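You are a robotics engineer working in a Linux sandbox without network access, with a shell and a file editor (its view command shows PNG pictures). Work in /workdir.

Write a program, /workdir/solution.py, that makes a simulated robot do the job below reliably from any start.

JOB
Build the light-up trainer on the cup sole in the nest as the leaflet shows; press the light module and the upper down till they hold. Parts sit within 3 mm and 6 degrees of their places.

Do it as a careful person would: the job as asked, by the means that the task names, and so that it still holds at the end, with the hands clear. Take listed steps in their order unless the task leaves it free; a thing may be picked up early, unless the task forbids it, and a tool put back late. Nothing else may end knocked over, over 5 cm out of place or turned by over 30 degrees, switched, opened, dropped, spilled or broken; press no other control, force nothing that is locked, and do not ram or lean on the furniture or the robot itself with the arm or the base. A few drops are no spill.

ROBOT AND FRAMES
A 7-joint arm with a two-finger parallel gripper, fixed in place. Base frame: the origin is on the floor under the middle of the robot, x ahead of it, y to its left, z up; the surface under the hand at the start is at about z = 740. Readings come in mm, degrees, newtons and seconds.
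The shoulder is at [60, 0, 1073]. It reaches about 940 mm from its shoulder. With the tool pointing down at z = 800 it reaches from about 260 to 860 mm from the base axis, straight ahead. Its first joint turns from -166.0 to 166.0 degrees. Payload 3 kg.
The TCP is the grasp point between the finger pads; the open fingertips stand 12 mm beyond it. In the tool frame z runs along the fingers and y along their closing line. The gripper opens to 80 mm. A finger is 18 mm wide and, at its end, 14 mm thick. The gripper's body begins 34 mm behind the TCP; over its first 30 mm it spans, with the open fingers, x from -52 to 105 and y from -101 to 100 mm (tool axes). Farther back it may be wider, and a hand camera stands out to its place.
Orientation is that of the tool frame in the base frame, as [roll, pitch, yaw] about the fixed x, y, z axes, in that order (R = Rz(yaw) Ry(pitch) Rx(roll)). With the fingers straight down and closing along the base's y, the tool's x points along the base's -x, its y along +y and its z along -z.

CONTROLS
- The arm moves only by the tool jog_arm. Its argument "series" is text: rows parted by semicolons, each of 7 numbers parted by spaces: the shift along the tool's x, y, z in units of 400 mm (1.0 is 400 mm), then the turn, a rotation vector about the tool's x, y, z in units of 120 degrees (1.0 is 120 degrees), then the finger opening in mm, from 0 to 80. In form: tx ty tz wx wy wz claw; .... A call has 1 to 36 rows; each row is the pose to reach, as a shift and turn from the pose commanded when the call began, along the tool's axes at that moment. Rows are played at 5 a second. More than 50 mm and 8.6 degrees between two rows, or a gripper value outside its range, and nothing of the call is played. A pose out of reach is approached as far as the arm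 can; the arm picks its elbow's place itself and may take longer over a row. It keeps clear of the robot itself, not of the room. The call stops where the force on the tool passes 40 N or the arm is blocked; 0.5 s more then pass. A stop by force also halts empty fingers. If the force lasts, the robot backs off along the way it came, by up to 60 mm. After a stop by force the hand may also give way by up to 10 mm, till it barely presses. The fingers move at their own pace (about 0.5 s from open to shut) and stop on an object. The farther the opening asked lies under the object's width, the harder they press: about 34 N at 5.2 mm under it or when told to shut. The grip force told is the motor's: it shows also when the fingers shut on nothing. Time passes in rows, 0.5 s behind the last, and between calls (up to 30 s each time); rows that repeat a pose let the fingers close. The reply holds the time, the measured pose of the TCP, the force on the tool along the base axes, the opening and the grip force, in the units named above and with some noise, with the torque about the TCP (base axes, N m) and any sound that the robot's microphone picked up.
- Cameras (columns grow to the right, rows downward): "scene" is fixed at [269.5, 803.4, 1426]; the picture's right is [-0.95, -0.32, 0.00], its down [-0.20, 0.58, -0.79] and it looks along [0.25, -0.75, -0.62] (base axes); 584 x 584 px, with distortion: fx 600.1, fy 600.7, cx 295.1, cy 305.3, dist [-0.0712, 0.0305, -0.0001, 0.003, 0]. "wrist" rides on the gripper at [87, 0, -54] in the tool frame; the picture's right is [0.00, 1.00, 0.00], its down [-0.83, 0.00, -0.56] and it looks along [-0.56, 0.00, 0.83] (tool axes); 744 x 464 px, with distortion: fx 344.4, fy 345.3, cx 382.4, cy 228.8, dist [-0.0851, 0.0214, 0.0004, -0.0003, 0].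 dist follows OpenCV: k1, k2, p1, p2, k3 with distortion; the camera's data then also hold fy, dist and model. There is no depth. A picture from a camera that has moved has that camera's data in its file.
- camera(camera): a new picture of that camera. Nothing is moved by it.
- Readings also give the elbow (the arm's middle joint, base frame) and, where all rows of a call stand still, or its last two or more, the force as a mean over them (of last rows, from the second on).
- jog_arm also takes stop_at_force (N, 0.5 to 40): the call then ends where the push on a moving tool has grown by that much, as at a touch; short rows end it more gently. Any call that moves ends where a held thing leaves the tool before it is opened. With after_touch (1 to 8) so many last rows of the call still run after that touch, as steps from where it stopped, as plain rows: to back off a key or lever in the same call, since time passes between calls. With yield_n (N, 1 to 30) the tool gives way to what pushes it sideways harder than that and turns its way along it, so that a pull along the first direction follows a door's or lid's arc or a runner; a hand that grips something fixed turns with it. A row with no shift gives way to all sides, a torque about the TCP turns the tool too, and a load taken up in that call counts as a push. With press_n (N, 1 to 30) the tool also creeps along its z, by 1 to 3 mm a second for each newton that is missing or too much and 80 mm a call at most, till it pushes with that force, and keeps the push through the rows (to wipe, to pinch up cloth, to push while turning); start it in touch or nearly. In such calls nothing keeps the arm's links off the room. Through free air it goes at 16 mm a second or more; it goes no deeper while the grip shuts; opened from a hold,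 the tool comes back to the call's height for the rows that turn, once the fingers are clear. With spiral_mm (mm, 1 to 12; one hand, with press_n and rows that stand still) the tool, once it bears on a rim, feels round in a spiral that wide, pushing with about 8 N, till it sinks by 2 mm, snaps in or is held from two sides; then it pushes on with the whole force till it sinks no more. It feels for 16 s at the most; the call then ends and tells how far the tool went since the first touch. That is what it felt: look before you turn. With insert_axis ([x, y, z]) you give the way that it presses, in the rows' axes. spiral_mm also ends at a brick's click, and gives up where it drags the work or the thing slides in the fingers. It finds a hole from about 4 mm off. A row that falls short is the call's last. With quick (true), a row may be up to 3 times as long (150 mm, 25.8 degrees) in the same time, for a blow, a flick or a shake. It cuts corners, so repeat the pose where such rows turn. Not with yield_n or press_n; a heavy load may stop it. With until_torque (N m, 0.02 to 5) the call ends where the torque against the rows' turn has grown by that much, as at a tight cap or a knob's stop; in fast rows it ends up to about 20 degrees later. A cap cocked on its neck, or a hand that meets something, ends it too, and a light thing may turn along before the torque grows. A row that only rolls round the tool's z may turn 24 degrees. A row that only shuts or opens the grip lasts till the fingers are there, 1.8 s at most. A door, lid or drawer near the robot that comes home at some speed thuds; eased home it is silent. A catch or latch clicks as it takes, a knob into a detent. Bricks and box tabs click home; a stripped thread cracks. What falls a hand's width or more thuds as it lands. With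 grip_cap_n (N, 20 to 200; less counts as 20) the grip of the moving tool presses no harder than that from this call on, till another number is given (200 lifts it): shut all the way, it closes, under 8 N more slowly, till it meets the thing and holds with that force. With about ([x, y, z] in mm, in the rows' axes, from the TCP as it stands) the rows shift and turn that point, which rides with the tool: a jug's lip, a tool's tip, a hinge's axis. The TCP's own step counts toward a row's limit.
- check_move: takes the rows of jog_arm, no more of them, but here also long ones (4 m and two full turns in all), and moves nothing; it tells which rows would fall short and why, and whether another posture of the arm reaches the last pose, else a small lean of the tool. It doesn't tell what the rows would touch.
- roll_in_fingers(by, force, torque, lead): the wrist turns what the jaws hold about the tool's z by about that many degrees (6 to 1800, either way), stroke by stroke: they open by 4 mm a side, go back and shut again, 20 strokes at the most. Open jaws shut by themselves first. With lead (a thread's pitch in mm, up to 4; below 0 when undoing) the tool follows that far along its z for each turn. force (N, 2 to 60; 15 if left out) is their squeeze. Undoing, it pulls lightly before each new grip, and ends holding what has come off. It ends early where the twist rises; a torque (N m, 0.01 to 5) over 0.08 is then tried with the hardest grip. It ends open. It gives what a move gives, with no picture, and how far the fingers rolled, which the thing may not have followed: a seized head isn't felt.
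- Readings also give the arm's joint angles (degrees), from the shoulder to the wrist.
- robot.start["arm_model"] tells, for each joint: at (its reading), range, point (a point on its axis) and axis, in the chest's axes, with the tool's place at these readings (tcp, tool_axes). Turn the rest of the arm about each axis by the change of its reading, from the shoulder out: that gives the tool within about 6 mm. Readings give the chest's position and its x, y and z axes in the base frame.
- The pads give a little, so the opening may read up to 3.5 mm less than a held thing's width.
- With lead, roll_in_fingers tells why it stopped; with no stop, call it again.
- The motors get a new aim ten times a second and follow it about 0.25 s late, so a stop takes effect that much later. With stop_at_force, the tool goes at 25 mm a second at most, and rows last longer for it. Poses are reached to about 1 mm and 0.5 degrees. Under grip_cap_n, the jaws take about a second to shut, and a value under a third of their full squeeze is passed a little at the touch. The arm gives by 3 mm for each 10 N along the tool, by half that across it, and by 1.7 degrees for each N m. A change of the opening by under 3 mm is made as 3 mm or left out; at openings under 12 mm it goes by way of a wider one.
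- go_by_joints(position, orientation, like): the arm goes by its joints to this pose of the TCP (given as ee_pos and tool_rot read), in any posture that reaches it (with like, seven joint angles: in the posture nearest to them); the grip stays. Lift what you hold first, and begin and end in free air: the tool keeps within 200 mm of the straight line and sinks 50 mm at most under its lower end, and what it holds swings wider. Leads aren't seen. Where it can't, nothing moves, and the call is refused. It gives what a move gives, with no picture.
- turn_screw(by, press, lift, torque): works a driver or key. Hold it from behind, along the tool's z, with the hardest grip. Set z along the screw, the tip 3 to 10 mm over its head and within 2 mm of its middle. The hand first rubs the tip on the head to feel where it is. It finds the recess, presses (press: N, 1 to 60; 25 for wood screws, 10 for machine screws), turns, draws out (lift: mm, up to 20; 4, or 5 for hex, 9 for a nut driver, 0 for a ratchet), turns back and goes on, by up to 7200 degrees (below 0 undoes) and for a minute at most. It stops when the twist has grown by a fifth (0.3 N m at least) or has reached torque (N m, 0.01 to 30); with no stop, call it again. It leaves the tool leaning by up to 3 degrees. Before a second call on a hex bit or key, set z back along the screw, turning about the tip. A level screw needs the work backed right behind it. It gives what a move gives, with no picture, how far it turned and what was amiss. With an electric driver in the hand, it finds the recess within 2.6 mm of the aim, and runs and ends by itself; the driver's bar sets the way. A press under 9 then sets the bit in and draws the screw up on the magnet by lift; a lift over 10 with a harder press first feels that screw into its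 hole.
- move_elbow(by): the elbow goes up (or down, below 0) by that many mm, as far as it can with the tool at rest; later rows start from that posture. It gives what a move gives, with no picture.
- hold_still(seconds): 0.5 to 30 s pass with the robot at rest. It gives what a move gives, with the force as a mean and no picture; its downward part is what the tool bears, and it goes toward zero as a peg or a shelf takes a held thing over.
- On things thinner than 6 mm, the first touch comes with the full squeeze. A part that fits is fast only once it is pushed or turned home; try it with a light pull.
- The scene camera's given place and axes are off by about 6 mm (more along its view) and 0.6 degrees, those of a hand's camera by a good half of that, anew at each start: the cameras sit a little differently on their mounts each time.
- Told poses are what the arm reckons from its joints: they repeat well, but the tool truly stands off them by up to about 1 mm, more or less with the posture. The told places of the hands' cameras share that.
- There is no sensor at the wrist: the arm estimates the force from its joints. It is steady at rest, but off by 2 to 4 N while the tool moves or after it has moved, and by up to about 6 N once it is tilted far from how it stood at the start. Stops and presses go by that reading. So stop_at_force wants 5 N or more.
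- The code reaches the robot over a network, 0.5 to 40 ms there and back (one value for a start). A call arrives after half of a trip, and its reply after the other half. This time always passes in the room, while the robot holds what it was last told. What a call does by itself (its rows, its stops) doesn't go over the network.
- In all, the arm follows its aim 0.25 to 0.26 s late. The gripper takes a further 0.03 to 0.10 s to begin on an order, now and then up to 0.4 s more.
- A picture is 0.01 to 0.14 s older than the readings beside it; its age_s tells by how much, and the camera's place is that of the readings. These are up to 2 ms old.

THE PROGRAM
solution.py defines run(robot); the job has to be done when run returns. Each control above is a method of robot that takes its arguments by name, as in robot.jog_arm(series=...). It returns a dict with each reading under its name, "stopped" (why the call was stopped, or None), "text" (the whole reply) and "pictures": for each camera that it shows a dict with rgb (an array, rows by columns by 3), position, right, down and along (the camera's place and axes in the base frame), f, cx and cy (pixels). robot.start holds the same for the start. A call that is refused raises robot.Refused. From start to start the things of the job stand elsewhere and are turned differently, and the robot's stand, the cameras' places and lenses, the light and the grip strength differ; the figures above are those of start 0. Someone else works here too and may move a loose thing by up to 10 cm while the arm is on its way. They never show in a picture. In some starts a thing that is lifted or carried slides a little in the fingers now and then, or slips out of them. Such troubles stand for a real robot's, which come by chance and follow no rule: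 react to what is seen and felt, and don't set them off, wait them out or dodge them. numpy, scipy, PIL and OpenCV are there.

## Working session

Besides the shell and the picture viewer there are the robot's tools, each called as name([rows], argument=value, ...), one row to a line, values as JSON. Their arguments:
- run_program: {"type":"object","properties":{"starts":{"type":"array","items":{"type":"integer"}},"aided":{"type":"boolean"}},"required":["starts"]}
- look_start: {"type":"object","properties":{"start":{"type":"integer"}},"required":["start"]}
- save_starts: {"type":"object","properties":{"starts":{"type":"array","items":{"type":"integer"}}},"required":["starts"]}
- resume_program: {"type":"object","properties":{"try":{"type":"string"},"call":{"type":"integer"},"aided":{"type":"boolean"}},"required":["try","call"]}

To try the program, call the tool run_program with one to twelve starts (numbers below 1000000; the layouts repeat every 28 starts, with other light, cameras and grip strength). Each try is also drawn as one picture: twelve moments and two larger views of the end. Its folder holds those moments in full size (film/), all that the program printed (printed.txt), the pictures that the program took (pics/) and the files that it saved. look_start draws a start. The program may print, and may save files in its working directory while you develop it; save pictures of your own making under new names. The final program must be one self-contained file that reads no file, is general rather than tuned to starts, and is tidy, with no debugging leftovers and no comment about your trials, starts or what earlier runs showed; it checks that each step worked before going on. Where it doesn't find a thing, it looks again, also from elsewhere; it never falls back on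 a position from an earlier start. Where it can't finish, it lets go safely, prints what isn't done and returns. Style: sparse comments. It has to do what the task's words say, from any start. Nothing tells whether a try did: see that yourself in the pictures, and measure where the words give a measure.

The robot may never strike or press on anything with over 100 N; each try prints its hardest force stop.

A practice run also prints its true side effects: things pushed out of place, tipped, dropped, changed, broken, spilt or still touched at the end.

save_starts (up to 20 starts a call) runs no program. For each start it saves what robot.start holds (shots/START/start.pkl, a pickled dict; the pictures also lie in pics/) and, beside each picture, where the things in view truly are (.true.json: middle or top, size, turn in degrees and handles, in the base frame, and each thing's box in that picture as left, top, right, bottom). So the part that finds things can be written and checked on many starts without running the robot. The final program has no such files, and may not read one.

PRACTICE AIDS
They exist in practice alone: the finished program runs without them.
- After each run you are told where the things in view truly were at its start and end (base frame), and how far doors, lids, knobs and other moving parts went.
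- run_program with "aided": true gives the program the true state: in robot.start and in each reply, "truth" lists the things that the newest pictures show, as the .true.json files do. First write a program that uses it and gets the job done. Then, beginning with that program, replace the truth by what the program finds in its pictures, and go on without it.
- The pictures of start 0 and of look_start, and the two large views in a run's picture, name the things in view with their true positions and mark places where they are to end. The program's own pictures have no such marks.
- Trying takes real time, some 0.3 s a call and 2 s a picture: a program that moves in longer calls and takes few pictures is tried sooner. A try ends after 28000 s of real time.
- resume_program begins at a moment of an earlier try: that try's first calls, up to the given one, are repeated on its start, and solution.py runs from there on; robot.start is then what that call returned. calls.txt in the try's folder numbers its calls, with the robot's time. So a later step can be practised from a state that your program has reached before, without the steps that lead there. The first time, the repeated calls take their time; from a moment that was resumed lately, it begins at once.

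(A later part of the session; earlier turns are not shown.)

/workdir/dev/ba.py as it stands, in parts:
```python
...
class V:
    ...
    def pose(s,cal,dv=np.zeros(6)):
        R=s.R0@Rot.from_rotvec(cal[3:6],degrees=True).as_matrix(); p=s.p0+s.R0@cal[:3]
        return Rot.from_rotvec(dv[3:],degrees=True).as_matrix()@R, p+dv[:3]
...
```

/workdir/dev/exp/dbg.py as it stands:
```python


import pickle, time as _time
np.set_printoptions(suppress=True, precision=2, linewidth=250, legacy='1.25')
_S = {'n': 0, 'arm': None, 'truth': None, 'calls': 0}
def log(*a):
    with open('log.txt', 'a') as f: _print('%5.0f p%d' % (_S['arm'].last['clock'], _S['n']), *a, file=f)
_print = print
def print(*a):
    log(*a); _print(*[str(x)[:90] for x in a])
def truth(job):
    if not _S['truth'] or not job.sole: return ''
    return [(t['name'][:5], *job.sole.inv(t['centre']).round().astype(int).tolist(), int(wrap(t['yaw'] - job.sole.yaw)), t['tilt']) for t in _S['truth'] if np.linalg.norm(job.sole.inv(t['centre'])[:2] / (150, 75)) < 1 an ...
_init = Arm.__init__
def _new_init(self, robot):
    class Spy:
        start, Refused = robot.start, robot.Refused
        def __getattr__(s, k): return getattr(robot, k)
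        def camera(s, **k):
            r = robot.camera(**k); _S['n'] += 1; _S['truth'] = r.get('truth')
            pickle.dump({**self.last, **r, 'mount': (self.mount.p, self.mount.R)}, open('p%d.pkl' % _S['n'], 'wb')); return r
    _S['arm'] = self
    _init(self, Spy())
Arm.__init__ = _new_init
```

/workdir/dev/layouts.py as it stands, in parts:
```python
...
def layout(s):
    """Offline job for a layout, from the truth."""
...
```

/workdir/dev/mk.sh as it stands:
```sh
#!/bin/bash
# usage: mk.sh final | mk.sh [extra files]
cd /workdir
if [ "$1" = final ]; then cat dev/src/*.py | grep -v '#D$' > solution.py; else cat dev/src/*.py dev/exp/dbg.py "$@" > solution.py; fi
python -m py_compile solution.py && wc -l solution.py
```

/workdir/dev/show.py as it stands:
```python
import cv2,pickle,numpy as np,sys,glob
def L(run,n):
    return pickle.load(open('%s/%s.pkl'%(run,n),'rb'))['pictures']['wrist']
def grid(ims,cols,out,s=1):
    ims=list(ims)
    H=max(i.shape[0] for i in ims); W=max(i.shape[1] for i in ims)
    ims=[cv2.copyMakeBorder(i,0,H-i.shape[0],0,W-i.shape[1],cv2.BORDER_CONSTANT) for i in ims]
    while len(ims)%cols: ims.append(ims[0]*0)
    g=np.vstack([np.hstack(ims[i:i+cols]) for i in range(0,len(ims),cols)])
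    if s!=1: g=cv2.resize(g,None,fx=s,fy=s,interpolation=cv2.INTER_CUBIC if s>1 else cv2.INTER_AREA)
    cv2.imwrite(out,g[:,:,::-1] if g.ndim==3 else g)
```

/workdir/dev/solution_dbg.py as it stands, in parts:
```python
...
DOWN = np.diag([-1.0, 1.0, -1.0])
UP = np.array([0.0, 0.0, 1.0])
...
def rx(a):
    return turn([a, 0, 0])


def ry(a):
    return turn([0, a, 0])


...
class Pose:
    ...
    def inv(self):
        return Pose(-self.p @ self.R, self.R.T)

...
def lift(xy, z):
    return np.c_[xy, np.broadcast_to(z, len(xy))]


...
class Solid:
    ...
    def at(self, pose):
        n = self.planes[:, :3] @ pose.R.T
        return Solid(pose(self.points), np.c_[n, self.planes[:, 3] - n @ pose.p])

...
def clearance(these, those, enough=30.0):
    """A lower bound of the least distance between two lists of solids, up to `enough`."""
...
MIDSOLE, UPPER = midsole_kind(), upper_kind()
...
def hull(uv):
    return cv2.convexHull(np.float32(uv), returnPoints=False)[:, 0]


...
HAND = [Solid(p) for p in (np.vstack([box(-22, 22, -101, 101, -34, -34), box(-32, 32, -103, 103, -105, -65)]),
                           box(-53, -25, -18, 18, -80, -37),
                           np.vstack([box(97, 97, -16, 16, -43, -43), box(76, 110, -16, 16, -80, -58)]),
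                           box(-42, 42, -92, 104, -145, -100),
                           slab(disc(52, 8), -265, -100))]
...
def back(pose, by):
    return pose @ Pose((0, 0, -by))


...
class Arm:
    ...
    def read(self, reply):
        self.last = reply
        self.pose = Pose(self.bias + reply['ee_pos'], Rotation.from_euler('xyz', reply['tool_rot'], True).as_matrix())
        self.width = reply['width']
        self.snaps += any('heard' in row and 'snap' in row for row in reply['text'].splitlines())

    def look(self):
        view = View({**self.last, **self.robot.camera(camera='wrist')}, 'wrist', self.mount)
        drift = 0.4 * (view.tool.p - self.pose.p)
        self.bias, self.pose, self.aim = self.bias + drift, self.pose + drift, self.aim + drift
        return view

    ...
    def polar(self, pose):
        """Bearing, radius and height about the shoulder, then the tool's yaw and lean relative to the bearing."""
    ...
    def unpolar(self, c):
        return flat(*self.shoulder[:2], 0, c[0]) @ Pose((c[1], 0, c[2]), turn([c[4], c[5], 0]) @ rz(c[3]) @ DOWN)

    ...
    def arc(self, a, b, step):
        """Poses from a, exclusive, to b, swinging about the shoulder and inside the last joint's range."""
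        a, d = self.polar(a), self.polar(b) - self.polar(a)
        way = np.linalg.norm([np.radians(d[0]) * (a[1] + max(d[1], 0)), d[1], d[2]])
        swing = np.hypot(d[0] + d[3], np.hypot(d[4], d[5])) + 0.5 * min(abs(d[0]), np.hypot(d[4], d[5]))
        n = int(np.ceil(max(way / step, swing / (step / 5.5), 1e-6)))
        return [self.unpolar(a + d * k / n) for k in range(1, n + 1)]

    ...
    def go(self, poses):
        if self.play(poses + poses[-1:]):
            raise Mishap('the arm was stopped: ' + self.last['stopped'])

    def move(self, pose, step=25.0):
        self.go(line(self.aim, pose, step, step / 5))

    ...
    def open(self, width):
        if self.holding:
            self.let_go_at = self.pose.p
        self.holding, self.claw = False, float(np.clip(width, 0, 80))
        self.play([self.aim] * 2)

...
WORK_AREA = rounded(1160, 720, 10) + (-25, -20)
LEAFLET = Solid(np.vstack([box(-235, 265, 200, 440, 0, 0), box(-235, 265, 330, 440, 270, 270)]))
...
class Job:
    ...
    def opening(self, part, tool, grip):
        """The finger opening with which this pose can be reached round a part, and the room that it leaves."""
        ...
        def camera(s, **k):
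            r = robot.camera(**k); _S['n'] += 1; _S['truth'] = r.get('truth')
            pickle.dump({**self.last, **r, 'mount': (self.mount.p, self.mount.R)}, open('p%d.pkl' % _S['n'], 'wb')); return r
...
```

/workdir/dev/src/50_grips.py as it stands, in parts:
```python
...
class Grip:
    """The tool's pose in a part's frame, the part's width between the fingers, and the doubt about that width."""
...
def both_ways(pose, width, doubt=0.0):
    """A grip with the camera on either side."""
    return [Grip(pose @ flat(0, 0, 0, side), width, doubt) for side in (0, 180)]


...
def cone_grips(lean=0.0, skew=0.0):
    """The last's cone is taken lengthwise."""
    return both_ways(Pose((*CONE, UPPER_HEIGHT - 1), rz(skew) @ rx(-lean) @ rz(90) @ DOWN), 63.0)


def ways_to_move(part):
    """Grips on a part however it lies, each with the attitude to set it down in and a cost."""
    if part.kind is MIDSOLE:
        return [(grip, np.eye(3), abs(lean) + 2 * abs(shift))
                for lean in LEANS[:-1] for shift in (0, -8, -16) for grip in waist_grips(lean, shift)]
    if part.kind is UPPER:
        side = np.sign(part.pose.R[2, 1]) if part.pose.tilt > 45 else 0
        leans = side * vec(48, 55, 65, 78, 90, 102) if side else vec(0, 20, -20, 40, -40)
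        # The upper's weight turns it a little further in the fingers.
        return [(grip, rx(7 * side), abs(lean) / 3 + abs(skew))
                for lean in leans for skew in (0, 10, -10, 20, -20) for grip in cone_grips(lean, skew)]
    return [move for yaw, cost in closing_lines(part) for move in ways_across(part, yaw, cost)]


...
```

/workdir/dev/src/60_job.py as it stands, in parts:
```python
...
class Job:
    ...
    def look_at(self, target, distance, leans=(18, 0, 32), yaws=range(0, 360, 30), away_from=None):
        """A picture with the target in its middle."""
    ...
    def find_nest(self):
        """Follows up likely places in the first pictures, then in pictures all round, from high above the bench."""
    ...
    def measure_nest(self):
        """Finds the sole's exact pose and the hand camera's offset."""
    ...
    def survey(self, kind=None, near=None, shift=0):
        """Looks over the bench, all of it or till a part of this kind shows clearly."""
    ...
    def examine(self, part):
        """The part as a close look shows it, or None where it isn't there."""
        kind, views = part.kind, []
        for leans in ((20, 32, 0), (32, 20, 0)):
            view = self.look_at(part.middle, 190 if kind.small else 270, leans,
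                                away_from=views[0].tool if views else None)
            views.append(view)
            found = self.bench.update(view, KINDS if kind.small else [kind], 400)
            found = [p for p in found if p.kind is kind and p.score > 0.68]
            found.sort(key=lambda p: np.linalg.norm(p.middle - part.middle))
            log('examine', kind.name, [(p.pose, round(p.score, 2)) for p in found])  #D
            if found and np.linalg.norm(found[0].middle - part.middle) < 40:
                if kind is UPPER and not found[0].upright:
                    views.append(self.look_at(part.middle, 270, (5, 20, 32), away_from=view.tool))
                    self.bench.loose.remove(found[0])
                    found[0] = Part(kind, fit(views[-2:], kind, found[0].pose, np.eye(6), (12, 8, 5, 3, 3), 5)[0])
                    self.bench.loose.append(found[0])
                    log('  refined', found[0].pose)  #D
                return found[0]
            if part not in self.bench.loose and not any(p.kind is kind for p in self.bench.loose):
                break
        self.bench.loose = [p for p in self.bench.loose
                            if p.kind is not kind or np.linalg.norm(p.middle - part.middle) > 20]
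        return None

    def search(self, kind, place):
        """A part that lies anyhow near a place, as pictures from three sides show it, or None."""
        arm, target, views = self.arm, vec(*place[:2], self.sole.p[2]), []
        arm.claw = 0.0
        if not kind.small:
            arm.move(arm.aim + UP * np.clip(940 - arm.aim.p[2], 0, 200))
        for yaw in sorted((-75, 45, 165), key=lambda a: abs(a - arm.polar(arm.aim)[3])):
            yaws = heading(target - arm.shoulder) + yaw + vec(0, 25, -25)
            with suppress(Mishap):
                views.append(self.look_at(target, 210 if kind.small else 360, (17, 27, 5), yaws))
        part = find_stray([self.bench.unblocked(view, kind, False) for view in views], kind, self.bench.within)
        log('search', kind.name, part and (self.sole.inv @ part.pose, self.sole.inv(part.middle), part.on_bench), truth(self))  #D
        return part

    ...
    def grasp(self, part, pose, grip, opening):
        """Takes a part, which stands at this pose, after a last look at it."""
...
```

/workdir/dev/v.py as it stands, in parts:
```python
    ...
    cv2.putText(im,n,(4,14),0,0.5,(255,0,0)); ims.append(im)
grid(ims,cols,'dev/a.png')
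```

```bash
cd /workdir; cp -r dev/src dev/old/src_027; python - <<'E'
import re
p='dev/src/50_grips.py'; s=open(p).read()
s=s.replace('''def ways_to_move(part):''','''def vamp_grips(side, x, lean, roll):
    """An upper that lies on its side is taken between its sole and its vamp, as deep as the hand's body allows."""
    height = np.interp(x, (30, 50, 70, 110), (66, 55, 46, 36))
    grips = []
    for grip in both_ways(Pose((x, 10 * side, height / 2), rx(-side * (90 - roll)) @ DOWN @ ry(lean)), height, 9):
        for by in range(-3, 9, 2):
            tool = back(grip.pose, by)
            if clearance([piece.at(tool) for piece in HAND], [UPPER.body], 4) >= 4:
                grips.append(Grip(tool, grip.width + 6, grip.doubt))
                break
    return grips


def ways_to_move(part):''')
s=s.replace('''        return [(grip, rx(7 * side), abs(lean) / 3 + abs(skew))
                for lean in leans for skew in (0, 10, -10, 20, -20) for grip in cone_grips(lean, skew)]
''','''        moves = [(grip, rx(7 * side), abs(lean) / 3 + abs(skew))
                 for lean in leans for skew in (0, 10, -10, 20, -20) for grip in cone_grips(lean, skew)]
        for x, lean, roll in product((40, 55, 70), (0, 15, -15, 30, -30), (0, 10, 20, 30, -10)) if side else ():
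            moves += [(grip, part.pose.R, 200 + x + abs(lean) / 2 + abs(roll)) for grip in vamp_grips(side, x, lean, roll)]
        return moves
''')
open(p,'w').write(s)
E
cat > dev/t23.py <<'E'
exec(open('/workdir/dev/layouts.py').read())
for x in (40,55,70):
  print(x,[(l,r,[g.pose.p.round().tolist() for g in vamp_grips(1,x,l,r)]) for l in (0,15,-15,30,-30) for r in (0,30)])
for s in (1,2,3,5,6,8,14,16,19,21,23,24):
    j=layout(s); j.bench.loose=[p for p in j.bench.loose if p.kind is UPPER]; u=j.bench.loose[0]; sh=j.arm.shoulder
    ok=[]
    for x,lean,roll in product((40,55,70,85),(0,15,-15,30,-30),(-6,0,10,20,30)):
        if any(j.opening(u,u.pose@g.pose,g)[0] for g in vamp_grips(1,x,lean,roll)): ok.append((x,lean,roll))
    print(s,len(ok),sorted(ok,key=lambda o:o[0]/2+abs(o[1])/2+abs(o[2]))[:5])
E
python dev/t23.py
```

```text
40 [(0, 0, [[40.0, 13.0, 30.0], [40.0, 13.0, 30.0]]), (0, 30, []), (15, 0, [[41.0, 15.0, 30.0], [41.0, 15.0, 30.0]]), (15, 30, [[41.0, 13.0, 32.0], [41.0, 13.0, 32.0]]), (-15, 0, []), (-15, 30, []), (30, 0, []), (30, 30, []), (-30, 0, []), (-30, 30, [])]
55 [(0, 0, [[55.0, 13.0, 26.0], [55.0, 13.0, 26.0]]), (0, 30, [[55.0, 16.0, 30.0], [55.0, 16.0, 30.0]]), (15, 0, [[56.0, 13.0, 26.0], [56.0, 13.0, 26.0]]), (15, 30, [[55.0, 11.0, 27.0], [55.0, 11.0, 27.0]]), (-15, 0, []), (-15, 30, []), (30, 0, []), (30, 30, [[58.0, 15.0, 29.0], [58.0, 15.0, 29.0]]), (-30, 0, []), (-30, 30, [])]
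70 [(0, 0, [[70.0, 13.0, 23.0], [70.0, 13.0, 23.0]]), (0, 30, [[70.0, 16.0, 26.0], [70.0, 16.0, 26.0]]), (15, 0, [[70.0, 9.0, 23.0], [70.0, 9.0, 23.0]]), (15, 30, [[70.0, 9.0, 23.0], [70.0, 9.0, 23.0]]), (-15, 0, []), (-15, 30, []), (30, 0, [[70.0, 11.0, 23.0], [70.0, 11.0, 23.0]]), (30, 30, [[70.0, 11.0, 23.0], [70.0, 11.0, 23.0]]), (-30, 0, []), (-30, 30, [])]
1 7 [(40, 0, -6), (55, 0, -6), (55, 15, -6), (70, 0, -6), (70, 15, -6)]
2 0 []
3 6 [(70, 15, -6), (70, 30, 0), (70, 30, -6), (85, 15, -6), (85, 30, 0)]
5 22 [(55, 15, 0), (55, 15, -6), (70, 15, 0), (70, 15, -6), (70, 30, 0)]
6 0 []
8 0 []
14 0 []
16 4 [(70, 30, -6), (85, 15, -6), (85, 30, 0), (85, 30, -6)]
19 0 []
21 0 []
23 6 [(40, 0, 0), (40, 0, -6), (55, 0, 0), (55, 0, -6), (70, 0, -6)]
24 0 []
```

```bash
cd /workdir; sed -i 's/rx(-side \* (90 - roll))/rx(-side * (90 + roll))/' dev/src/50_grips.py; sed -i 's/(-6,0,10,20,30)/(-6,0,10,20,30,40)/' dev/t23.py; python dev/t23.py
```

```text
40 [(0, 0, [[40.0, 13.0, 30.0], [40.0, 13.0, 30.0]]), (0, 30, []), (15, 0, [[41.0, 15.0, 30.0], [41.0, 15.0, 30.0]]), (15, 30, []), (-15, 0, []), (-15, 30, []), (30, 0, []), (30, 30, []), (-30, 0, []), (-30, 30, [])]
55 [(0, 0, [[55.0, 13.0, 26.0], [55.0, 13.0, 26.0]]), (0, 30, []), (15, 0, [[56.0, 13.0, 26.0], [56.0, 13.0, 26.0]]), (15, 30, []), (-15, 0, []), (-15, 30, []), (30, 0, []), (30, 30, []), (-30, 0, []), (-30, 30, [])]
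70 [(0, 0, [[70.0, 13.0, 23.0], [70.0, 13.0, 23.0]]), (0, 30, []), (15, 0, [[70.0, 9.0, 23.0], [70.0, 9.0, 23.0]]), (15, 30, [[72.0, 16.0, 20.0], [72.0, 16.0, 20.0]]), (-15, 0, []), (-15, 30, []), (30, 0, [[70.0, 11.0, 23.0], [70.0, 11.0, 23.0]]), (30, 30, []), (-30, 0, []), (-30, 30, [])]
1 17 [(55, 0, 10), (55, 15, 10), (70, 0, 10), (70, 15, 10), (85, 0, 10)]
2 11 [(55, 0, 10), (70, 0, 10), (85, 0, 10), (70, 15, 20), (70, 30, 20)]
3 17 [(55, 15, 10), (70, 30, 0), (70, 15, 10), (85, 0, 10), (85, 30, 0)]
5 24 [(55, 15, 0), (55, 15, -6), (70, 15, 0), (55, 15, 10), (70, 15, -6)]
6 7 [(55, 0, 10), (70, 0, 10), (70, 15, 20), (70, 15, 30), (85, 15, 30)]
8 0 []
14 0 []
16 15 [(55, 15, 10), (70, 15, 10), (85, 30, 0), (70, 30, 10), (85, 15, 10)]
19 0 []
21 3 [(70, 15, 30), (85, 15, 30), (85, 15, 40)]
23 14 [(40, 0, 0), (55, 0, 0), (55, 0, 10), (55, 15, 10), (70, 0, 10)]
24 2 [(70, 15, 30), (85, 15, 40)]
```

```bash
cd /workdir; cat > dev/t24.py <<'E'
exec(open('/workdir/dev/layouts.py').read())
ims=[]
for s in (1,2,3,5,6,8,14,16,19,21,23,24):
    j=layout(s); u=[p for p in j.bench.loose if p.kind is UPPER][0]; F=j.bench.frame.inv
    im=np.full((380,500,3),255,np.uint8); px=lambda P:np.int32(F(P)[:,:2]*(0.45,-0.45)+(300,190))
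    def poly(P,c): uv=px(P); cv2.polylines(im,[uv[hull(uv)]],True,c,1,cv2.LINE_AA)
    poly(j.bench.frame(lift(WORK_AREA,0.)),(200,200,200))
    for so in j.bench.nest+[j.bench.cup]: poly(so.points,(0,0,0))
    poly(j.bench.frame(LEAFLET.points),(150,150,0)); poly(u.solid.points,(200,0,200)); poly(u.pose(UPPER.patches[0].points),(0,160,0))
    for r in (600,700,800,850): cv2.circle(im,tuple(px(j.arm.shoulder[None])[0].tolist()),int(r*0.45),(120,120,255),1,cv2.LINE_AA)
    cv2.putText(im,str(s),(4,14),0,0.5,(255,0,0)); ims.append(im)
grid(ims,3,'dev/a.png')
E
python dev/t24.py
```

```text
(no output)
```

View /workdir/dev/a.png

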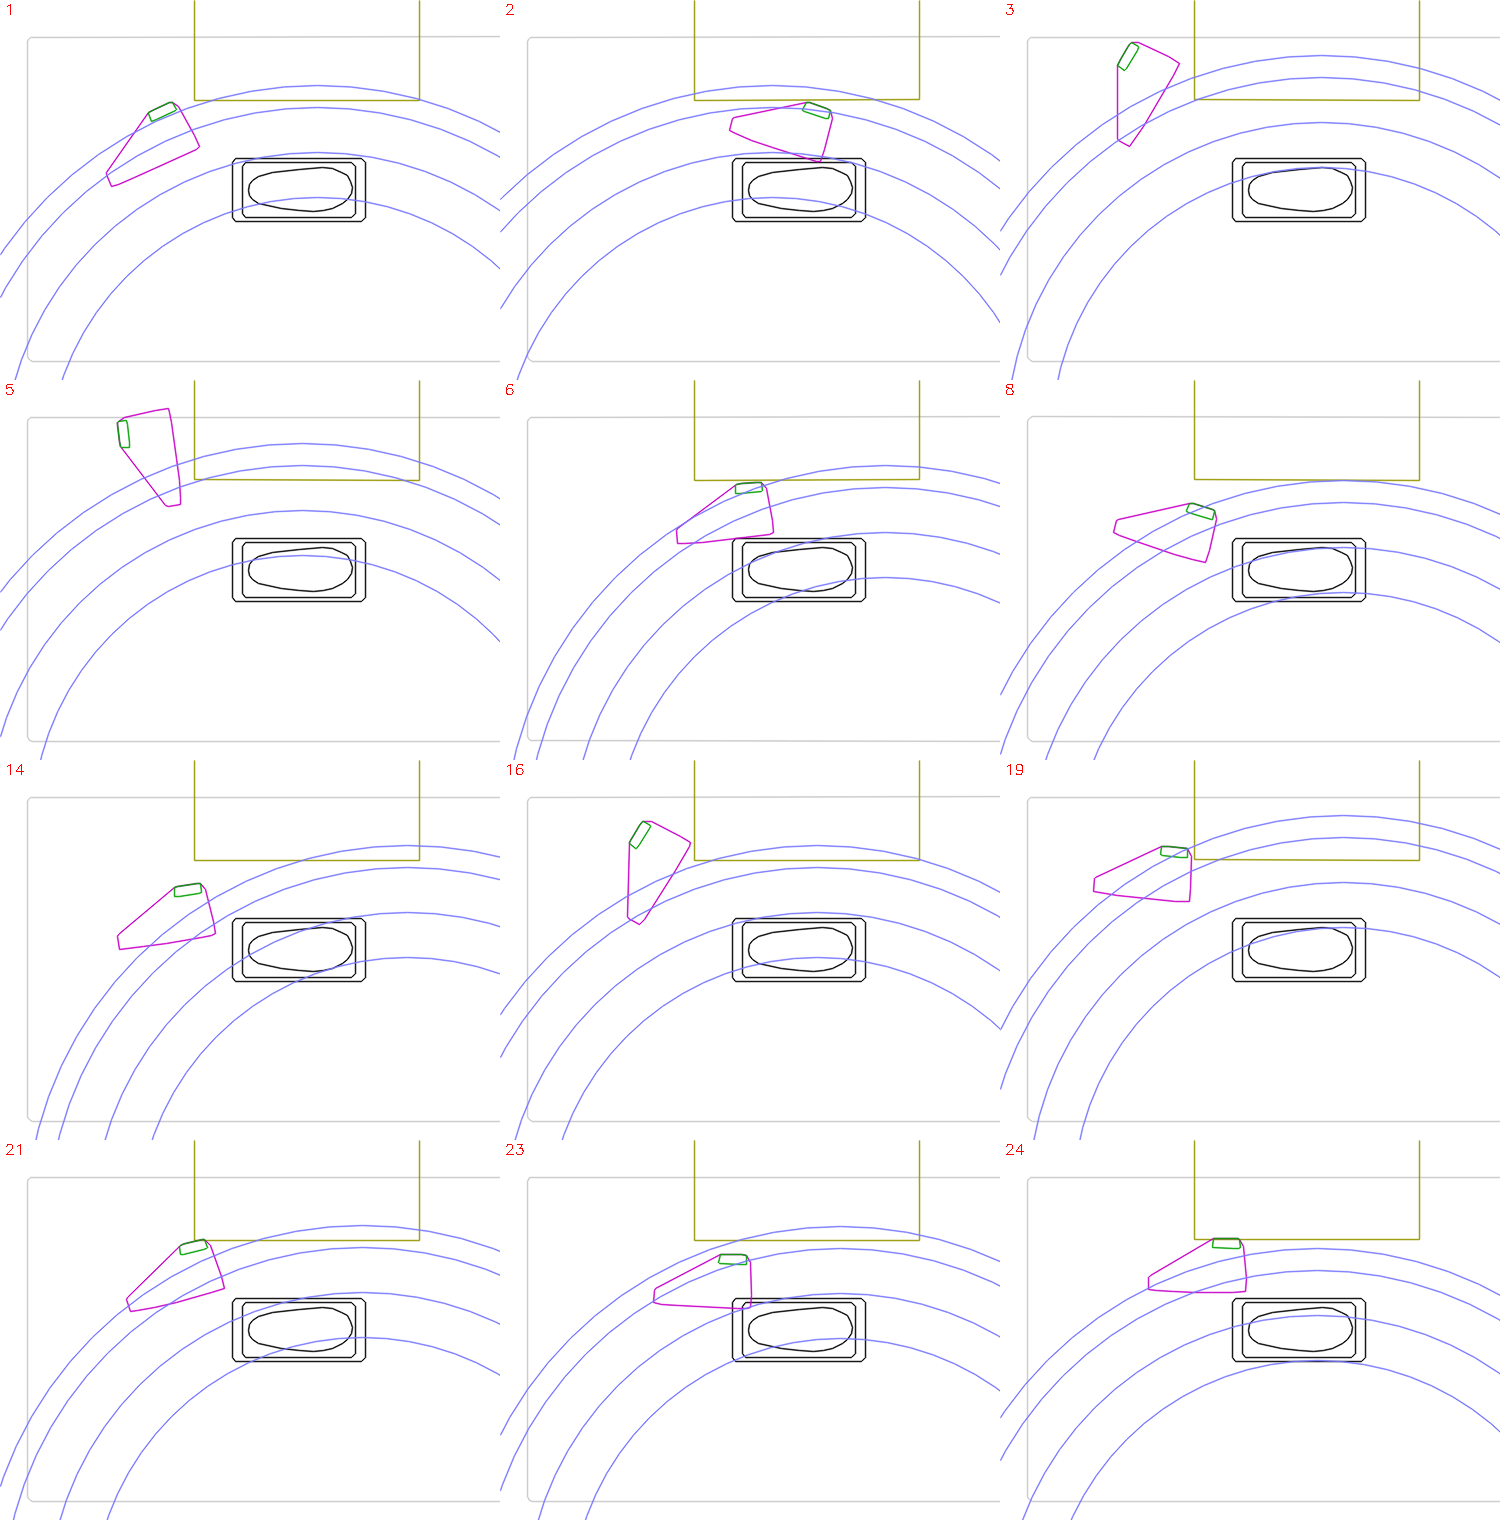

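```bash
cd /workdir; cat > dev/exp/e15.py <<'E'


def upper_truth(r):
    return [(t['centre'], t['yaw'], t['tilt'], t['foot_top_z']) for t in r.get('truth', []) if t['name'] == 'lasted upper']
def scene(job, name):
    r = job.robot.camera(camera='scene'); cv2.imwrite(name + '.png', r['pictures']['scene']['rgb'][..., ::-1]); print(name, upper_truth(r))
def run(robot):
    job = Job(robot); arm = job.arm
    job.find_nest(); job.measure_nest()
    job.survey(UPPER, job.bench.frame((-400, 150, 0)))
    u = [p for p in job.bench.loose if p.kind is UPPER][0]
    u = job.examine(u)
    for x, lean, roll in sorted(product((30, 40, 55, 70), (0, 15, -15, 30, -30), (-6, 0, 10, 20, 30)), key=lambda o: o[0] + abs(o[1]) / 2 + abs(o[2])):
        gs = [g for g in vamp_grips(1, x, lean, roll) if job.opening(u, u.pose @ g.pose, g)[0]]
        if gs: break
    g = gs[0]; print('grip', x, lean, roll, g.width)
    scene(job, 'a')
    job.grasp(u, u.pose, g, job.opening(u, u.pose @ g.pose, g)[0])
    print(arm.width); scene(job, 'b'); arm.look()
    c = arm.polar(arm.aim)
    arm.move(arm.aim + 40 * UP, 8); scene(job, 'c'); arm.look()
    for k in range(3):
        arm.go(arm.arc(arm.aim, arm.unpolar(c + (0, -100, 65, 0, 0, 0)), 20)); arm.go(arm.arc(arm.aim, arm.unpolar(c + (0, 0, 65, 0, 0, 0)), 20))
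        scene(job, 'd%d' % k); print(arm.width)
    arm.look()
E
python - <<'E'
p='/workdir/dev/src/60_job.py'; s=open(p).read()
s=s.replace('''                    views.append(self.look_at(part.middle, 270, (5, 20, 32), away_from=view.tool))
''','''                    with suppress(Mishap):
                        views.append(self.look_at(part.middle, 270, (5, 20, 32), away_from=view.tool))
''')
open(p,'w').write(s)
E
dev/mk.sh dev/exp/e15.py
```

```text
1617 solution.py
```

run_program(starts=[1,3,23], aided=true)

```text
start 1: the program ran to its end; ended at 60 s after 46 calls; force stops 0; side effects: lt upper is still touched; picture: runs/030_start1/film.png
truly, at the start (base frame, mm): heel pod middle [584.0, 587.0, 747.0], turned -174.0 degrees; heel pod middle [597.0, 372.0, 747.0], turned 144.0 degrees; heel pod middle [431.0, 391.0, 747.0], turned -7.0 degrees; forefoot pod middle [477.0, 623.0, 747.0], turned -59.0 degrees; forefoot pod middle [640.0, 293.0, 747.0], turned 76.0 degrees; light bar middle [409.0, 345.0, 747.0], turned 162.0 degrees; light bar middle [597.0, 158.0, 747.0], turned -170.0 degrees; arch support middle [652.0, 508.0, 747.0], turned -173.0 degrees; toe pad middle [746.0, 433.0, 748.0], turned 11.0 degrees; midsole middle [235.0, 435.0, 744.0], turned 156.0 degrees; light module middle [516.0, 289.0, 747.0], turned -69.0 degrees; lasted upper middle [299.0, 783.0, 774.0], turned 159.0 degrees; cup sole middle [470.0, 465.0, 766.0], turned -45.0 degrees
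truly, at the end (base frame, mm): heel pod middle [584.0, 587.0, 747.0], turned -174.0 degrees; heel pod middle [597.0, 372.0, 747.0], turned 144.0 degrees; heel pod middle [431.0, 391.0, 747.0], turned -7.0 degrees; forefoot pod middle [477.0, 623.0, 747.0], turned -59.0 degrees; forefoot pod middle [640.0, 293.0, 747.0], turned 76.0 degrees; light bar middle [409.0, 345.0, 747.0], turned 162.0 degrees; light bar middle [597.0, 158.0, 747.0], turned -170.0 degrees; arch support middle [652.0, 508.0, 747.0], turned -173.0 degrees; toe pad middle [746.0, 433.0, 748.0], turned 11.0 degrees; midsole middle [235.0, 435.0, 744.0], turned 156.0 degrees; light module middle [516.0, 289.0, 747.0], turned -69.0 degrees; lasted upper middle [294.0, 787.0, 849.0], turned 160.0 degrees; cup sole middle [470.0, 465.0, 766.0], turned -45.0 degrees; blue tray middle [-127.0, 983.0, 757.0], turned -45.0 degrees
grip 55 0 10 58.75
a [([299.0, 783.0, 774.0], 159.0, 96, [718.0, 830.0])]
52.6
b [([299.0, 783.0, 799.0], 159.0, 96, [741.0, 856.0])]
c [([294.0, 787.0, 824.0], 160.0, 89, [741.0, 908.0])]
d0 [([294.0, 788.0, 850.0], 160.0, 89, [766.0, 934.0])]
50.8
d1 [([294.0, 787.0, 849.0], 160.0, 89, [765.0, 934.0])]
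50.8
d2 [([294.0, 787.0, 849.0], 160.0, 89, [764.0, 933.0])]
50.4

start 3: the program ran to its end; ended at 56 s after 42 calls; force stops 0; side effects: lt upper is still touched; picture: runs/030_start3/film.png
truly, at the start (base frame, mm): heel pod middle [826.0, -256.0, 747.0], turned -33.0 degrees; heel pod middle [452.0, 39.0, 747.0], turned -115.0 degrees; heel pod middle [765.0, -264.0, 747.0], turned 73.0 degrees; forefoot pod middle [475.0, 134.0, 747.0], turned 78.0 degrees; forefoot pod middle [746.0, 48.0, 747.0], turned 25.0 degrees; light bar middle [417.0, -355.0, 747.0], turned -146.0 degrees; light bar middle [739.0, -210.0, 747.0], turned 105.0 degrees; arch support middle [526.0, -229.0, 747.0], turned 73.0 degrees; toe pad middle [677.0, -219.0, 748.0], turned -67.0 degrees; midsole middle [533.0, 383.0, 744.0], turned 18.0 degrees; light module middle [693.0, -157.0, 747.0], turned 69.0 degrees; lasted upper middle [828.0, 422.0, 774.0], turned 149.0 degrees; cup sole middle [611.0, 47.0, 766.0], turned -90.0 degrees
truly, at the end (base frame, mm): heel pod middle [826.0, -256.0, 747.0], turned -33.0 degrees; heel pod middle [452.0, 39.0, 747.0], turned -115.0 degrees; heel pod middle [765.0, -264.0, 747.0], turned 73.0 degrees; forefoot pod middle [475.0, 134.0, 747.0], turned 78.0 degrees; forefoot pod middle [746.0, 48.0, 747.0], turned 25.0 degrees; light bar middle [417.0, -355.0, 747.0], turned -146.0 degrees; light bar middle [739.0, -210.0, 747.0], turned 105.0 degrees; arch support middle [526.0, -229.0, 747.0], turned 73.0 degrees; toe pad middle [677.0, -219.0, 748.0], turned -67.0 degrees; midsole middle [533.0, 383.0, 744.0], turned 18.0 degrees; light module middle [693.0, -157.0, 747.0], turned 69.0 degrees; lasted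 upper middle [808.0, 438.0, 826.0], turned 147.0 degrees; leaflet middle [921.0, 59.0, 873.0], turned -89.0 degrees; cup sole middle [611.0, 47.0, 766.0], turned -90.0 degrees
grip 55 15 10 58.75
a [([828.0, 422.0, 774.0], 149.0, 96, [718.0, 830.0])]
47.6
b [([827.0, 422.0, 787.0], 145.0, 98, [711.0, 863.0])]
c [([818.0, 429.0, 811.0], 145.0, 96, [711.0, 912.0])]
d0 [([808.0, 438.0, 826.0], 148.0, 93, [714.0, 938.0])]
45.6
d1 [([808.0, 438.0, 827.0], 147.0, 93, [714.0, 939.0])]
45.6
d2 [([808.0, 438.0, 826.0], 147.0, 93, [714.0, 938.0])]
45.6

start 23: the program crashed; ended at 38 s after 22 calls; force stops 0; side effects: none; picture: runs/030_start23/film.png
truly, at the start (base frame, mm): heel pod middle [543.0, 577.0, 747.0], turned -15.0 degrees; heel pod middle [647.0, 330.0, 747.0], turned 73.0 degrees; heel pod middle [399.0, 384.0, 747.0], turned -145.0 degrees; forefoot pod middle [411.0, 268.0, 747.0], turned -129.0 degrees; forefoot pod middle [262.0, 408.0, 747.0], turned -21.0 degrees; light bar middle [615.0, 410.0, 747.0], turned 168.0 degrees; light bar middle [688.0, 428.0, 747.0], turned -122.0 degrees; arch support middle [598.0, 550.0, 747.0], turned 23.0 degrees; toe pad middle [450.0, 353.0, 748.0], turned -17.0 degrees; midsole middle [120.0, 514.0, 744.0], turned 67.0 degrees; light module middle [730.0, 350.0, 747.0], turned 166.0 degrees; lasted upper middle [349.0, 738.0, 773.0], turned 133.0 degrees
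truly, at the end (base frame, mm): heel pod middle [543.0, 577.0, 747.0], turned -15.0 degrees; heel pod middle [647.0, 330.0, 747.0], turned 73.0 degrees; heel pod middle [399.0, 384.0, 747.0], turned -145.0 degrees; forefoot pod middle [411.0, 268.0, 747.0], turned -129.0 degrees; forefoot pod middle [262.0, 408.0, 747.0], turned -21.0 degrees; light bar middle [615.0, 410.0, 747.0], turned 168.0 degrees; light bar middle [688.0, 428.0, 747.0], turned -122.0 degrees; arch support middle [598.0, 550.0, 747.0], turned 23.0 degrees; toe pad middle [450.0, 353.0, 748.0], turned -17.0 degrees; midsole middle [120.0, 514.0, 744.0], turned 67.0 degrees; light module middle [730.0, 350.0, 747.0], turned 166.0 degrees; lasted upper middle [349.0, 738.0, 773.0], turned 133.0 degrees; cup sole middle [434.0, 500.0, 766.0], turned -45.0 degrees; leaflet middle [657.0, 727.0, 873.0], turned -45.0 degrees
grip 30 -15 0 72.0
a [([349.0, 738.0, 773.0], 133.0, 100, [717.0, 828.0])]
Traceback (most recent call last):
  File "solution.py", line 1610, in run
    job.grasp(u, u.pose, g, job.opening(u, u.pose @ g.pose, g)[0])
    ~~~~~~~~~^^^^^^^^^^^^^^^^^^^^^^^^^^^^^^^^^^^^^^^^^^^^^^^^^^^^^
  File "solution.py", line 1282, in grasp
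    self.travel(back(pose @ grip.pose, 45))
    ~~~~~~~~~~~^^^^^^^^^^^^^^^^^^^^^^^^^^^^
  File "solution.py", line 1138, in travel
    arm.go(line(arm.aim, a, step) + [a] + across + [b] + line(b, goal, 25))
    ~~~~~~^^^^^^^^^^^^^^^^^^^^^^^^^^^^^^^^^^^^^^^^^^^^^^^^^^^^^^^^^^^^^^^^^
  File "solution.py", line 883, in go
    if self.play(poses + poses[-1:]):
       ~~~~~~~~~^^^^^^^^^^^^^^^^^^^^
  File "solution.py", line 868, in play
    self.read(self.robot.jog_arm(series=series, **options))
              ~~~~~~~~~~~~~~~~~~^^^^^^^^^^^^^^^^^^^^^^^^^^
Refused: 88.0 is not a number from 0 to 80
```

```bash
cd /workdir; python - <<'E'
exec(open('/workdir/dev/load.py').read())
ims=[]
for s in (1,3):
    for n in ('b','c','d2'):
        ims.append(cv2.imread(f'runs/030_start{s}/{n}.png')[...,::-1].copy())
grid(ims,3,'dev/a.png')
E
cat runs/030_start1/log.txt runs/030_start3/log.txt runs/030_start23/log.txt| cut -c1-220
```

```text
    4 p1 nest 0.75806814 (469.9 468.6 761.6 | 0.0 0.0 -44.0)
   23 p6 calibrated (-1.3 -0.1 -8.5 | 0.2 0.1 0.2) (468.5 465.3 761.1 | 0.0 0.0 -44.9) 0.07981196097135453
   28 p7 survey [('lasted upper', [298.0, 782.0, 776.0], 96, 0.93)]
   32 p8 examine lasted upper [((279.0 728.9 780.5 | 96.0 -5.4 159.7), 0.99)]
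   35 p9   refined (278.5 729.0 779.1 | 95.4 -5.4 159.5)
   35 p9 grip 55 0 10 58.75
   35 p9 a [([299.0, 783.0, 774.0], 159.0, 96, [718.0, 830.0])]
   38 p10 last look lasted upper (0.4 -0.0 -0.1 | -0.0 -0.2 0.0) [0.95 0.44 0.62] opening 74.8
   46 p11 gripped 52.6 held (0.1 0.0 -0.5 | 0.0 0.0 0.0) seen (-0.1 0.0 0.5 | -0.0 0.7 0.0) 0.21 N 43.2
   47 p11 52.6
   47 p11 b [([299.0, 783.0, 799.0], 159.0, 96, [741.0, 856.0])]
   49 p12 c [([294.0, 787.0, 824.0], 160.0, 89, [741.0, 908.0])]
   53 p13 d0 [([294.0, 788.0, 850.0], 160.0, 89, [766.0, 934.0])]
   53 p13 50.8
   56 p13 d1 [([294.0, 787.0, 849.0], 160.0, 89, [765.0, 934.0])]
   56 p13 50.8
   60 p13 d2 [([294.0, 787.0, 849.0], 160.0, 89, [764.0, 933.0])]
   60 p13 50.4
    3 p1 nest 0.7963741 (614.0 48.0 761.6 | 0.0 0.0 -90.0)
   22 p6 calibrated (0.6 -3.0 -2.8 | 0.1 -0.1 -0.2) (610.2 47.0 761.2 | 0.0 0.0 -90.0) 0.07900812829365839
   27 p7 survey [('lasted upper', [828.0, 421.0, 776.0], 96, 0.88), ('midsole', [534.0, 382.0, 744.0], 0, 1.0)]
   32 p8 examine lasted upper [((799.0 372.0 780.5 | 96.0 -5.4 149.2), 0.99)]
   32 p8   refined (798.8 373.0 781.5 | 95.1 -7.0 148.7)
   32 p8 grip 55 15 10 58.75
   32 p8 a [([828.0, 422.0, 774.0], 149.0, 96, [718.0, 830.0])]
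   35 p9 last look lasted upper (-2.8 0.3 -0.6 | 0.1 0.6 -0.1) [0.9  0.48 0.53] opening 74.8
   42 p10 gripped 50.0 held (0.6 0.0 0.5 | 0.0 0.0 0.0) seen (0.0 -0.0 12.0 | 0.0 7.5 -0.0) 0.24 N 29.2
   43 p10 47.6
   43 p10 b [([827.0, 422.0, 787.0], 145.0, 98, [711.0, 863.0])]
   45 p11 c [([818.0, 429.0, 811.0], 145.0, 96, [711.0, 912.0])]
   49 p12 d0 [([808.0, 438.0, 826.0], 148.0, 93, [714.0, 938.0])]
   49 p12 45.6
   52 p12 d1 [([808.0, 438.0, 827.0], 147.0, 93, [714.0, 939.0])]
   52 p12 45.6
   56 p12 d2 [([808.0, 438.0, 826.0], 147.0, 93, [714.0, 938.0])]
   56 p12 45.6
    4 p1 nest 0.76064783 (430.7 495.1 761.6 | 0.0 0.0 -44.0)
   24 p6 calibrated (2.0 2.6 -3.0 | -0.4 -0.2 0.3) (433.7 500.5 760.8 | 0.0 0.0 -45.2) 0.10820765448941794
   30 p7 survey [('lasted upper', [349.0, 741.0, 776.0], 96, 0.74)]
   34 p8 examine lasted upper [((308.4 701.9 780.5 | 96.0 -5.4 132.1), 1.0)]
   38 p9   refined (307.8 699.5 781.3 | 99.2 -3.1 133.0)
   38 p9 grip 30 -15 0 72.0
   38 p9 a [([349.0, 738.0, 773.0], 133.0, 100, [717.0, 828.0])]
```

View /workdir/dev/a.png

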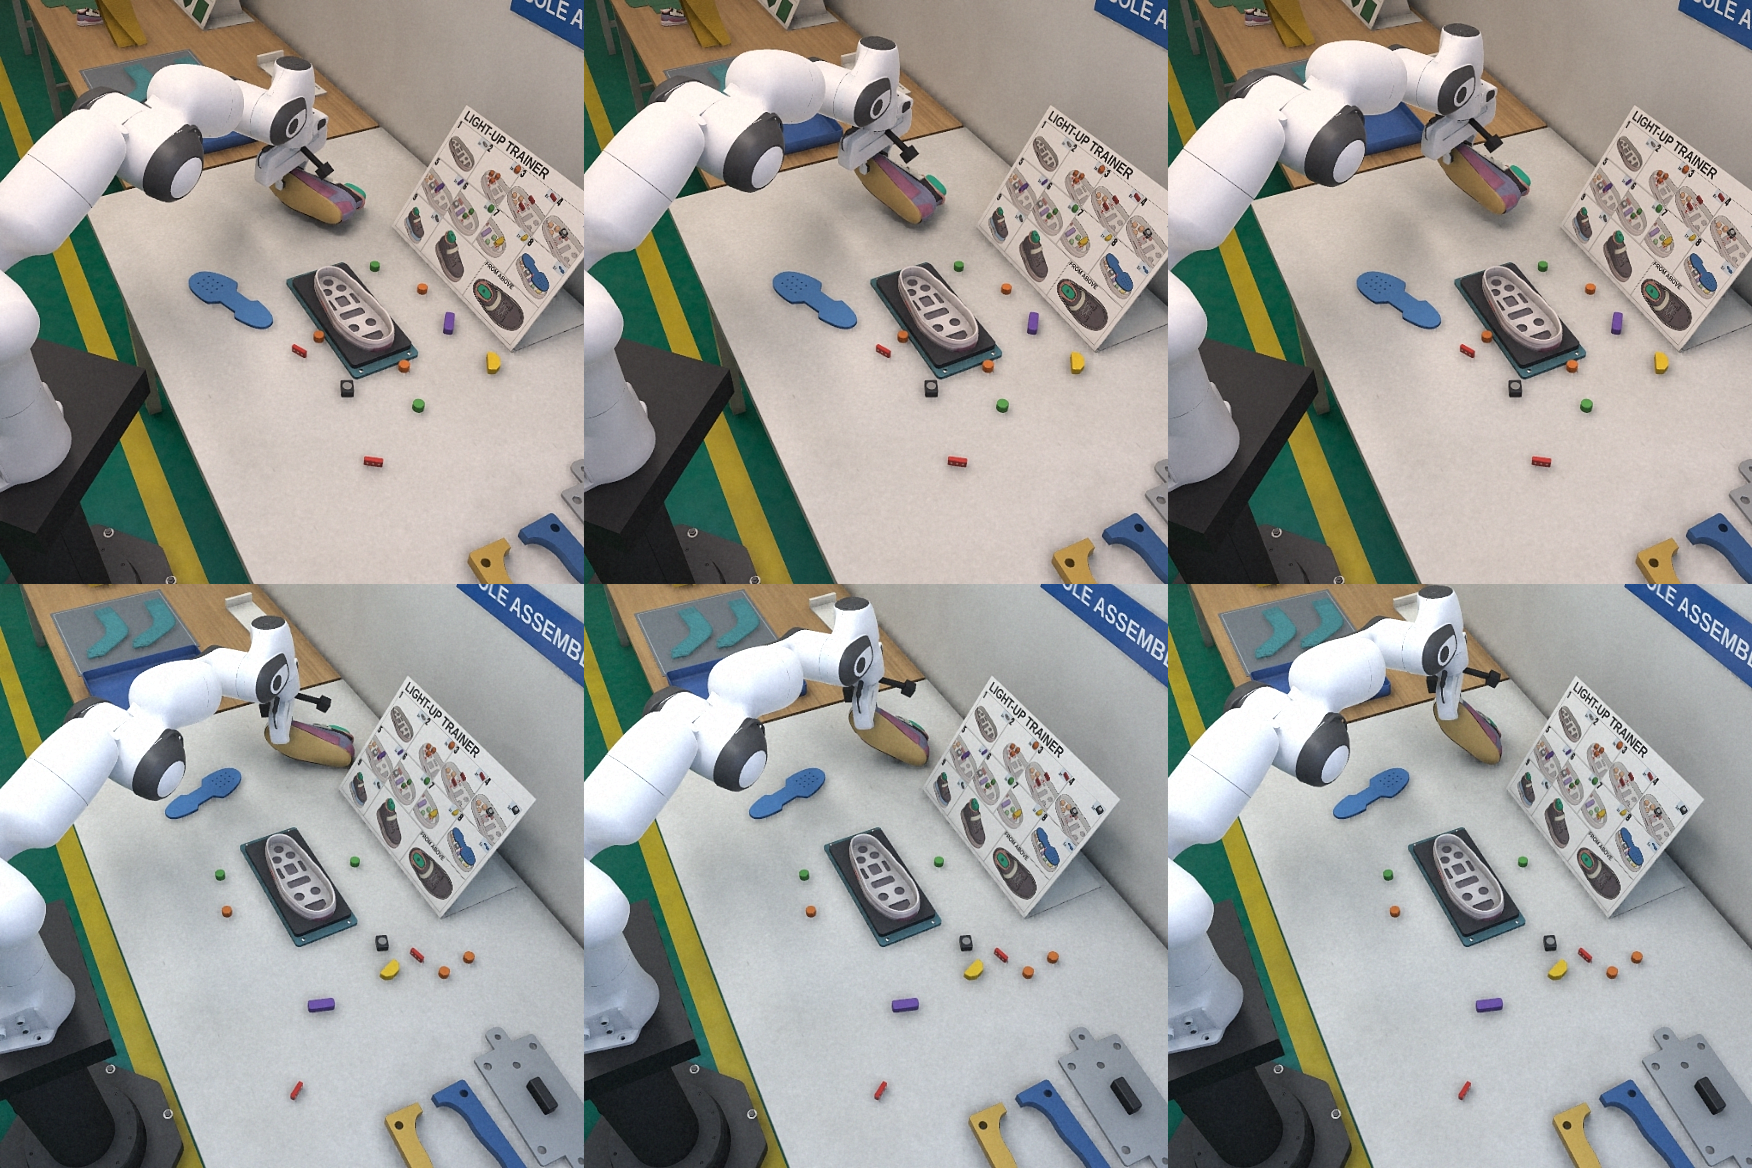

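```bash
cd /workdir; cat > dev/t23.py <<'E'
exec(open('/workdir/dev/layouts.py').read())
P=np.stack(np.meshgrid(np.arange(-60,112,2.),np.arange(-42,44,2.),np.arange(0,100,2.)),-1).reshape(-1,3)
P=P[(P@UPPER.body.planes[:,:3].T+UPPER.body.planes[:,3]).max(1)<=0.01]
def cand(x,lean,roll):
    height=np.interp(x,(0,30,50,70,110),(80,66,55,46,36))-12
    out=[]
    for g in both_ways(Pose((x,10,height/2+4),rx(-(90+roll))@DOWN@ry(lean)),0):
        for by in range(-3,26,1):
            tool=back(g.pose,by)
            if clearance([p.at(tool) for p in HAND],[UPPER.body],3)>=3:
                q=tool.inv(P); m=(abs(q[:,0])<9)&(q[:,2]<12)
                lo,hi=q[m][q[m][:,1].argmin()],q[m][q[m][:,1].argmax()]
                tool=tool@Pose((0,(lo[1]+hi[1])/2,0))
                # wedge: growth of the width over the last 6 mm
                m2=m&(q[:,2]<5); w=hi[1]-lo[1]
                out.append((Grip(tool,min(w,64)),by,round(w),round(np.degrees(np.arctan((w-np.ptp(q[m2][:,1]))/7))))); break
    return out
C={k:cand(*k) for k in product((10,25,40,55,70),(0,15,-10,-20,-30,30),(-6,0,10,20,30,40))}
for s in (1,2,3,5,6,8,14,16,19,21,23,24):
    j=layout(s); j.bench.loose=[p for p in j.bench.loose if p.kind is UPPER]; u=j.bench.loose[0]; sh=j.arm.shoulder
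    ok=[]
    for k,gs in C.items():
        for g,by,w,wedge in gs:
            if w<72 and j.opening(u,u.pose@g.pose,g)[0]: ok.append((k,by,w,wedge)); break
    print(s,len(ok),sorted(ok,key=lambda o:o[3])[:6])
E
python dev/t23.py
```

```text
1 53 [((70, 0, 10), 5, 54, 11), ((70, 15, 10), 1, 56, 18), ((70, 15, 20), 3, 58, 20), ((40, 0, 10), 6, 70, 21), ((55, 0, 10), 6, 62, 21), ((70, -10, 10), 16, 52, 21)]
2 36 [((70, 15, 20), 3, 58, 20), ((40, 0, 10), 6, 70, 21), ((55, 0, 10), 6, 62, 21), ((70, -10, 10), 16, 52, 21), ((55, -10, 10), 14, 61, 27), ((40, -10, 10), 12, 69, 29)]
3 43 [((70, 15, 10), 1, 56, 18), ((70, 30, 10), 3, 56, 18), ((70, 15, 20), 3, 58, 20), ((55, 15, 10), 5, 63, 27), ((70, 0, 30), 8, 57, 30), ((55, 0, 20), 8, 62, 32)]
5 30 [((70, 15, 0), -2, 54, 0), ((55, 15, -6), 2, 66, 5), ((55, 15, 0), 1, 64, 16), ((70, 15, 10), 1, 56, 18), ((70, 30, 10), 3, 56, 18), ((70, 15, -6), -2, 60, 20)]
6 42 [((70, 15, 20), 3, 58, 20), ((40, 0, 10), 6, 70, 21), ((55, 0, 10), 6, 62, 21), ((70, -10, 10), 16, 52, 21), ((55, -10, 10), 14, 61, 27), ((40, -10, 10), 12, 69, 29)]
8 14 [((55, -10, 20), 17, 59, 42), ((55, -10, 30), 19, 56, 46), ((70, -10, 30), 20, 49, 46), ((40, 0, 30), 12, 68, 50), ((40, -10, 20), 16, 66, 50), ((40, -10, 30), 19, 63, 50)]
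14 13 [((55, -10, 30), 19, 56, 46), ((70, 0, 40), 9, 60, 46), ((70, -10, 30), 20, 49, 46), ((40, -10, 30), 19, 63, 50), ((55, 0, 40), 10, 65, 50), ((55, -10, 40), 21, 54, 50)]
16 40 [((70, 15, 10), 1, 56, 18), ((70, 30, 10), 3, 56, 18), ((70, 15, 20), 3, 58, 20), ((70, 0, 30), 8, 57, 30), ((55, 0, 20), 8, 62, 32), ((55, 15, 20), 8, 63, 32)]
19 18 [((55, 0, 30), 10, 63, 42), ((55, -10, 20), 17, 59, 42), ((70, -10, 20), 18, 51, 42), ((55, -10, 30), 19, 56, 46), ((70, 0, 40), 9, 60, 46), ((70, -10, 30), 20, 49, 46)]
21 32 [((70, 0, 30), 8, 57, 30), ((55, 0, 20), 8, 62, 32), ((70, 0, 20), 7, 56, 32), ((70, 15, 30), 5, 60, 33), ((70, 15, 40), 5, 65, 39), ((40, 0, 20), 10, 70, 42)]
23 54 [((40, 0, 0), 2, 70, 0), ((40, -10, 0), 4, 70, 0), ((40, -20, 0), 16, 70, 0), ((55, -10, 0), 5, 62, 0), ((55, -20, 0), 18, 62, 0), ((55, -20, -6), 20, 65, 5)]
24 30 [((70, 0, 30), 8, 57, 30), ((55, 0, 20), 8, 62, 32), ((70, 0, 20), 7, 56, 32), ((70, 15, 30), 5, 60, 33), ((70, 15, 40), 5, 65, 39), ((40, 0, 20), 10, 70, 42)]
```

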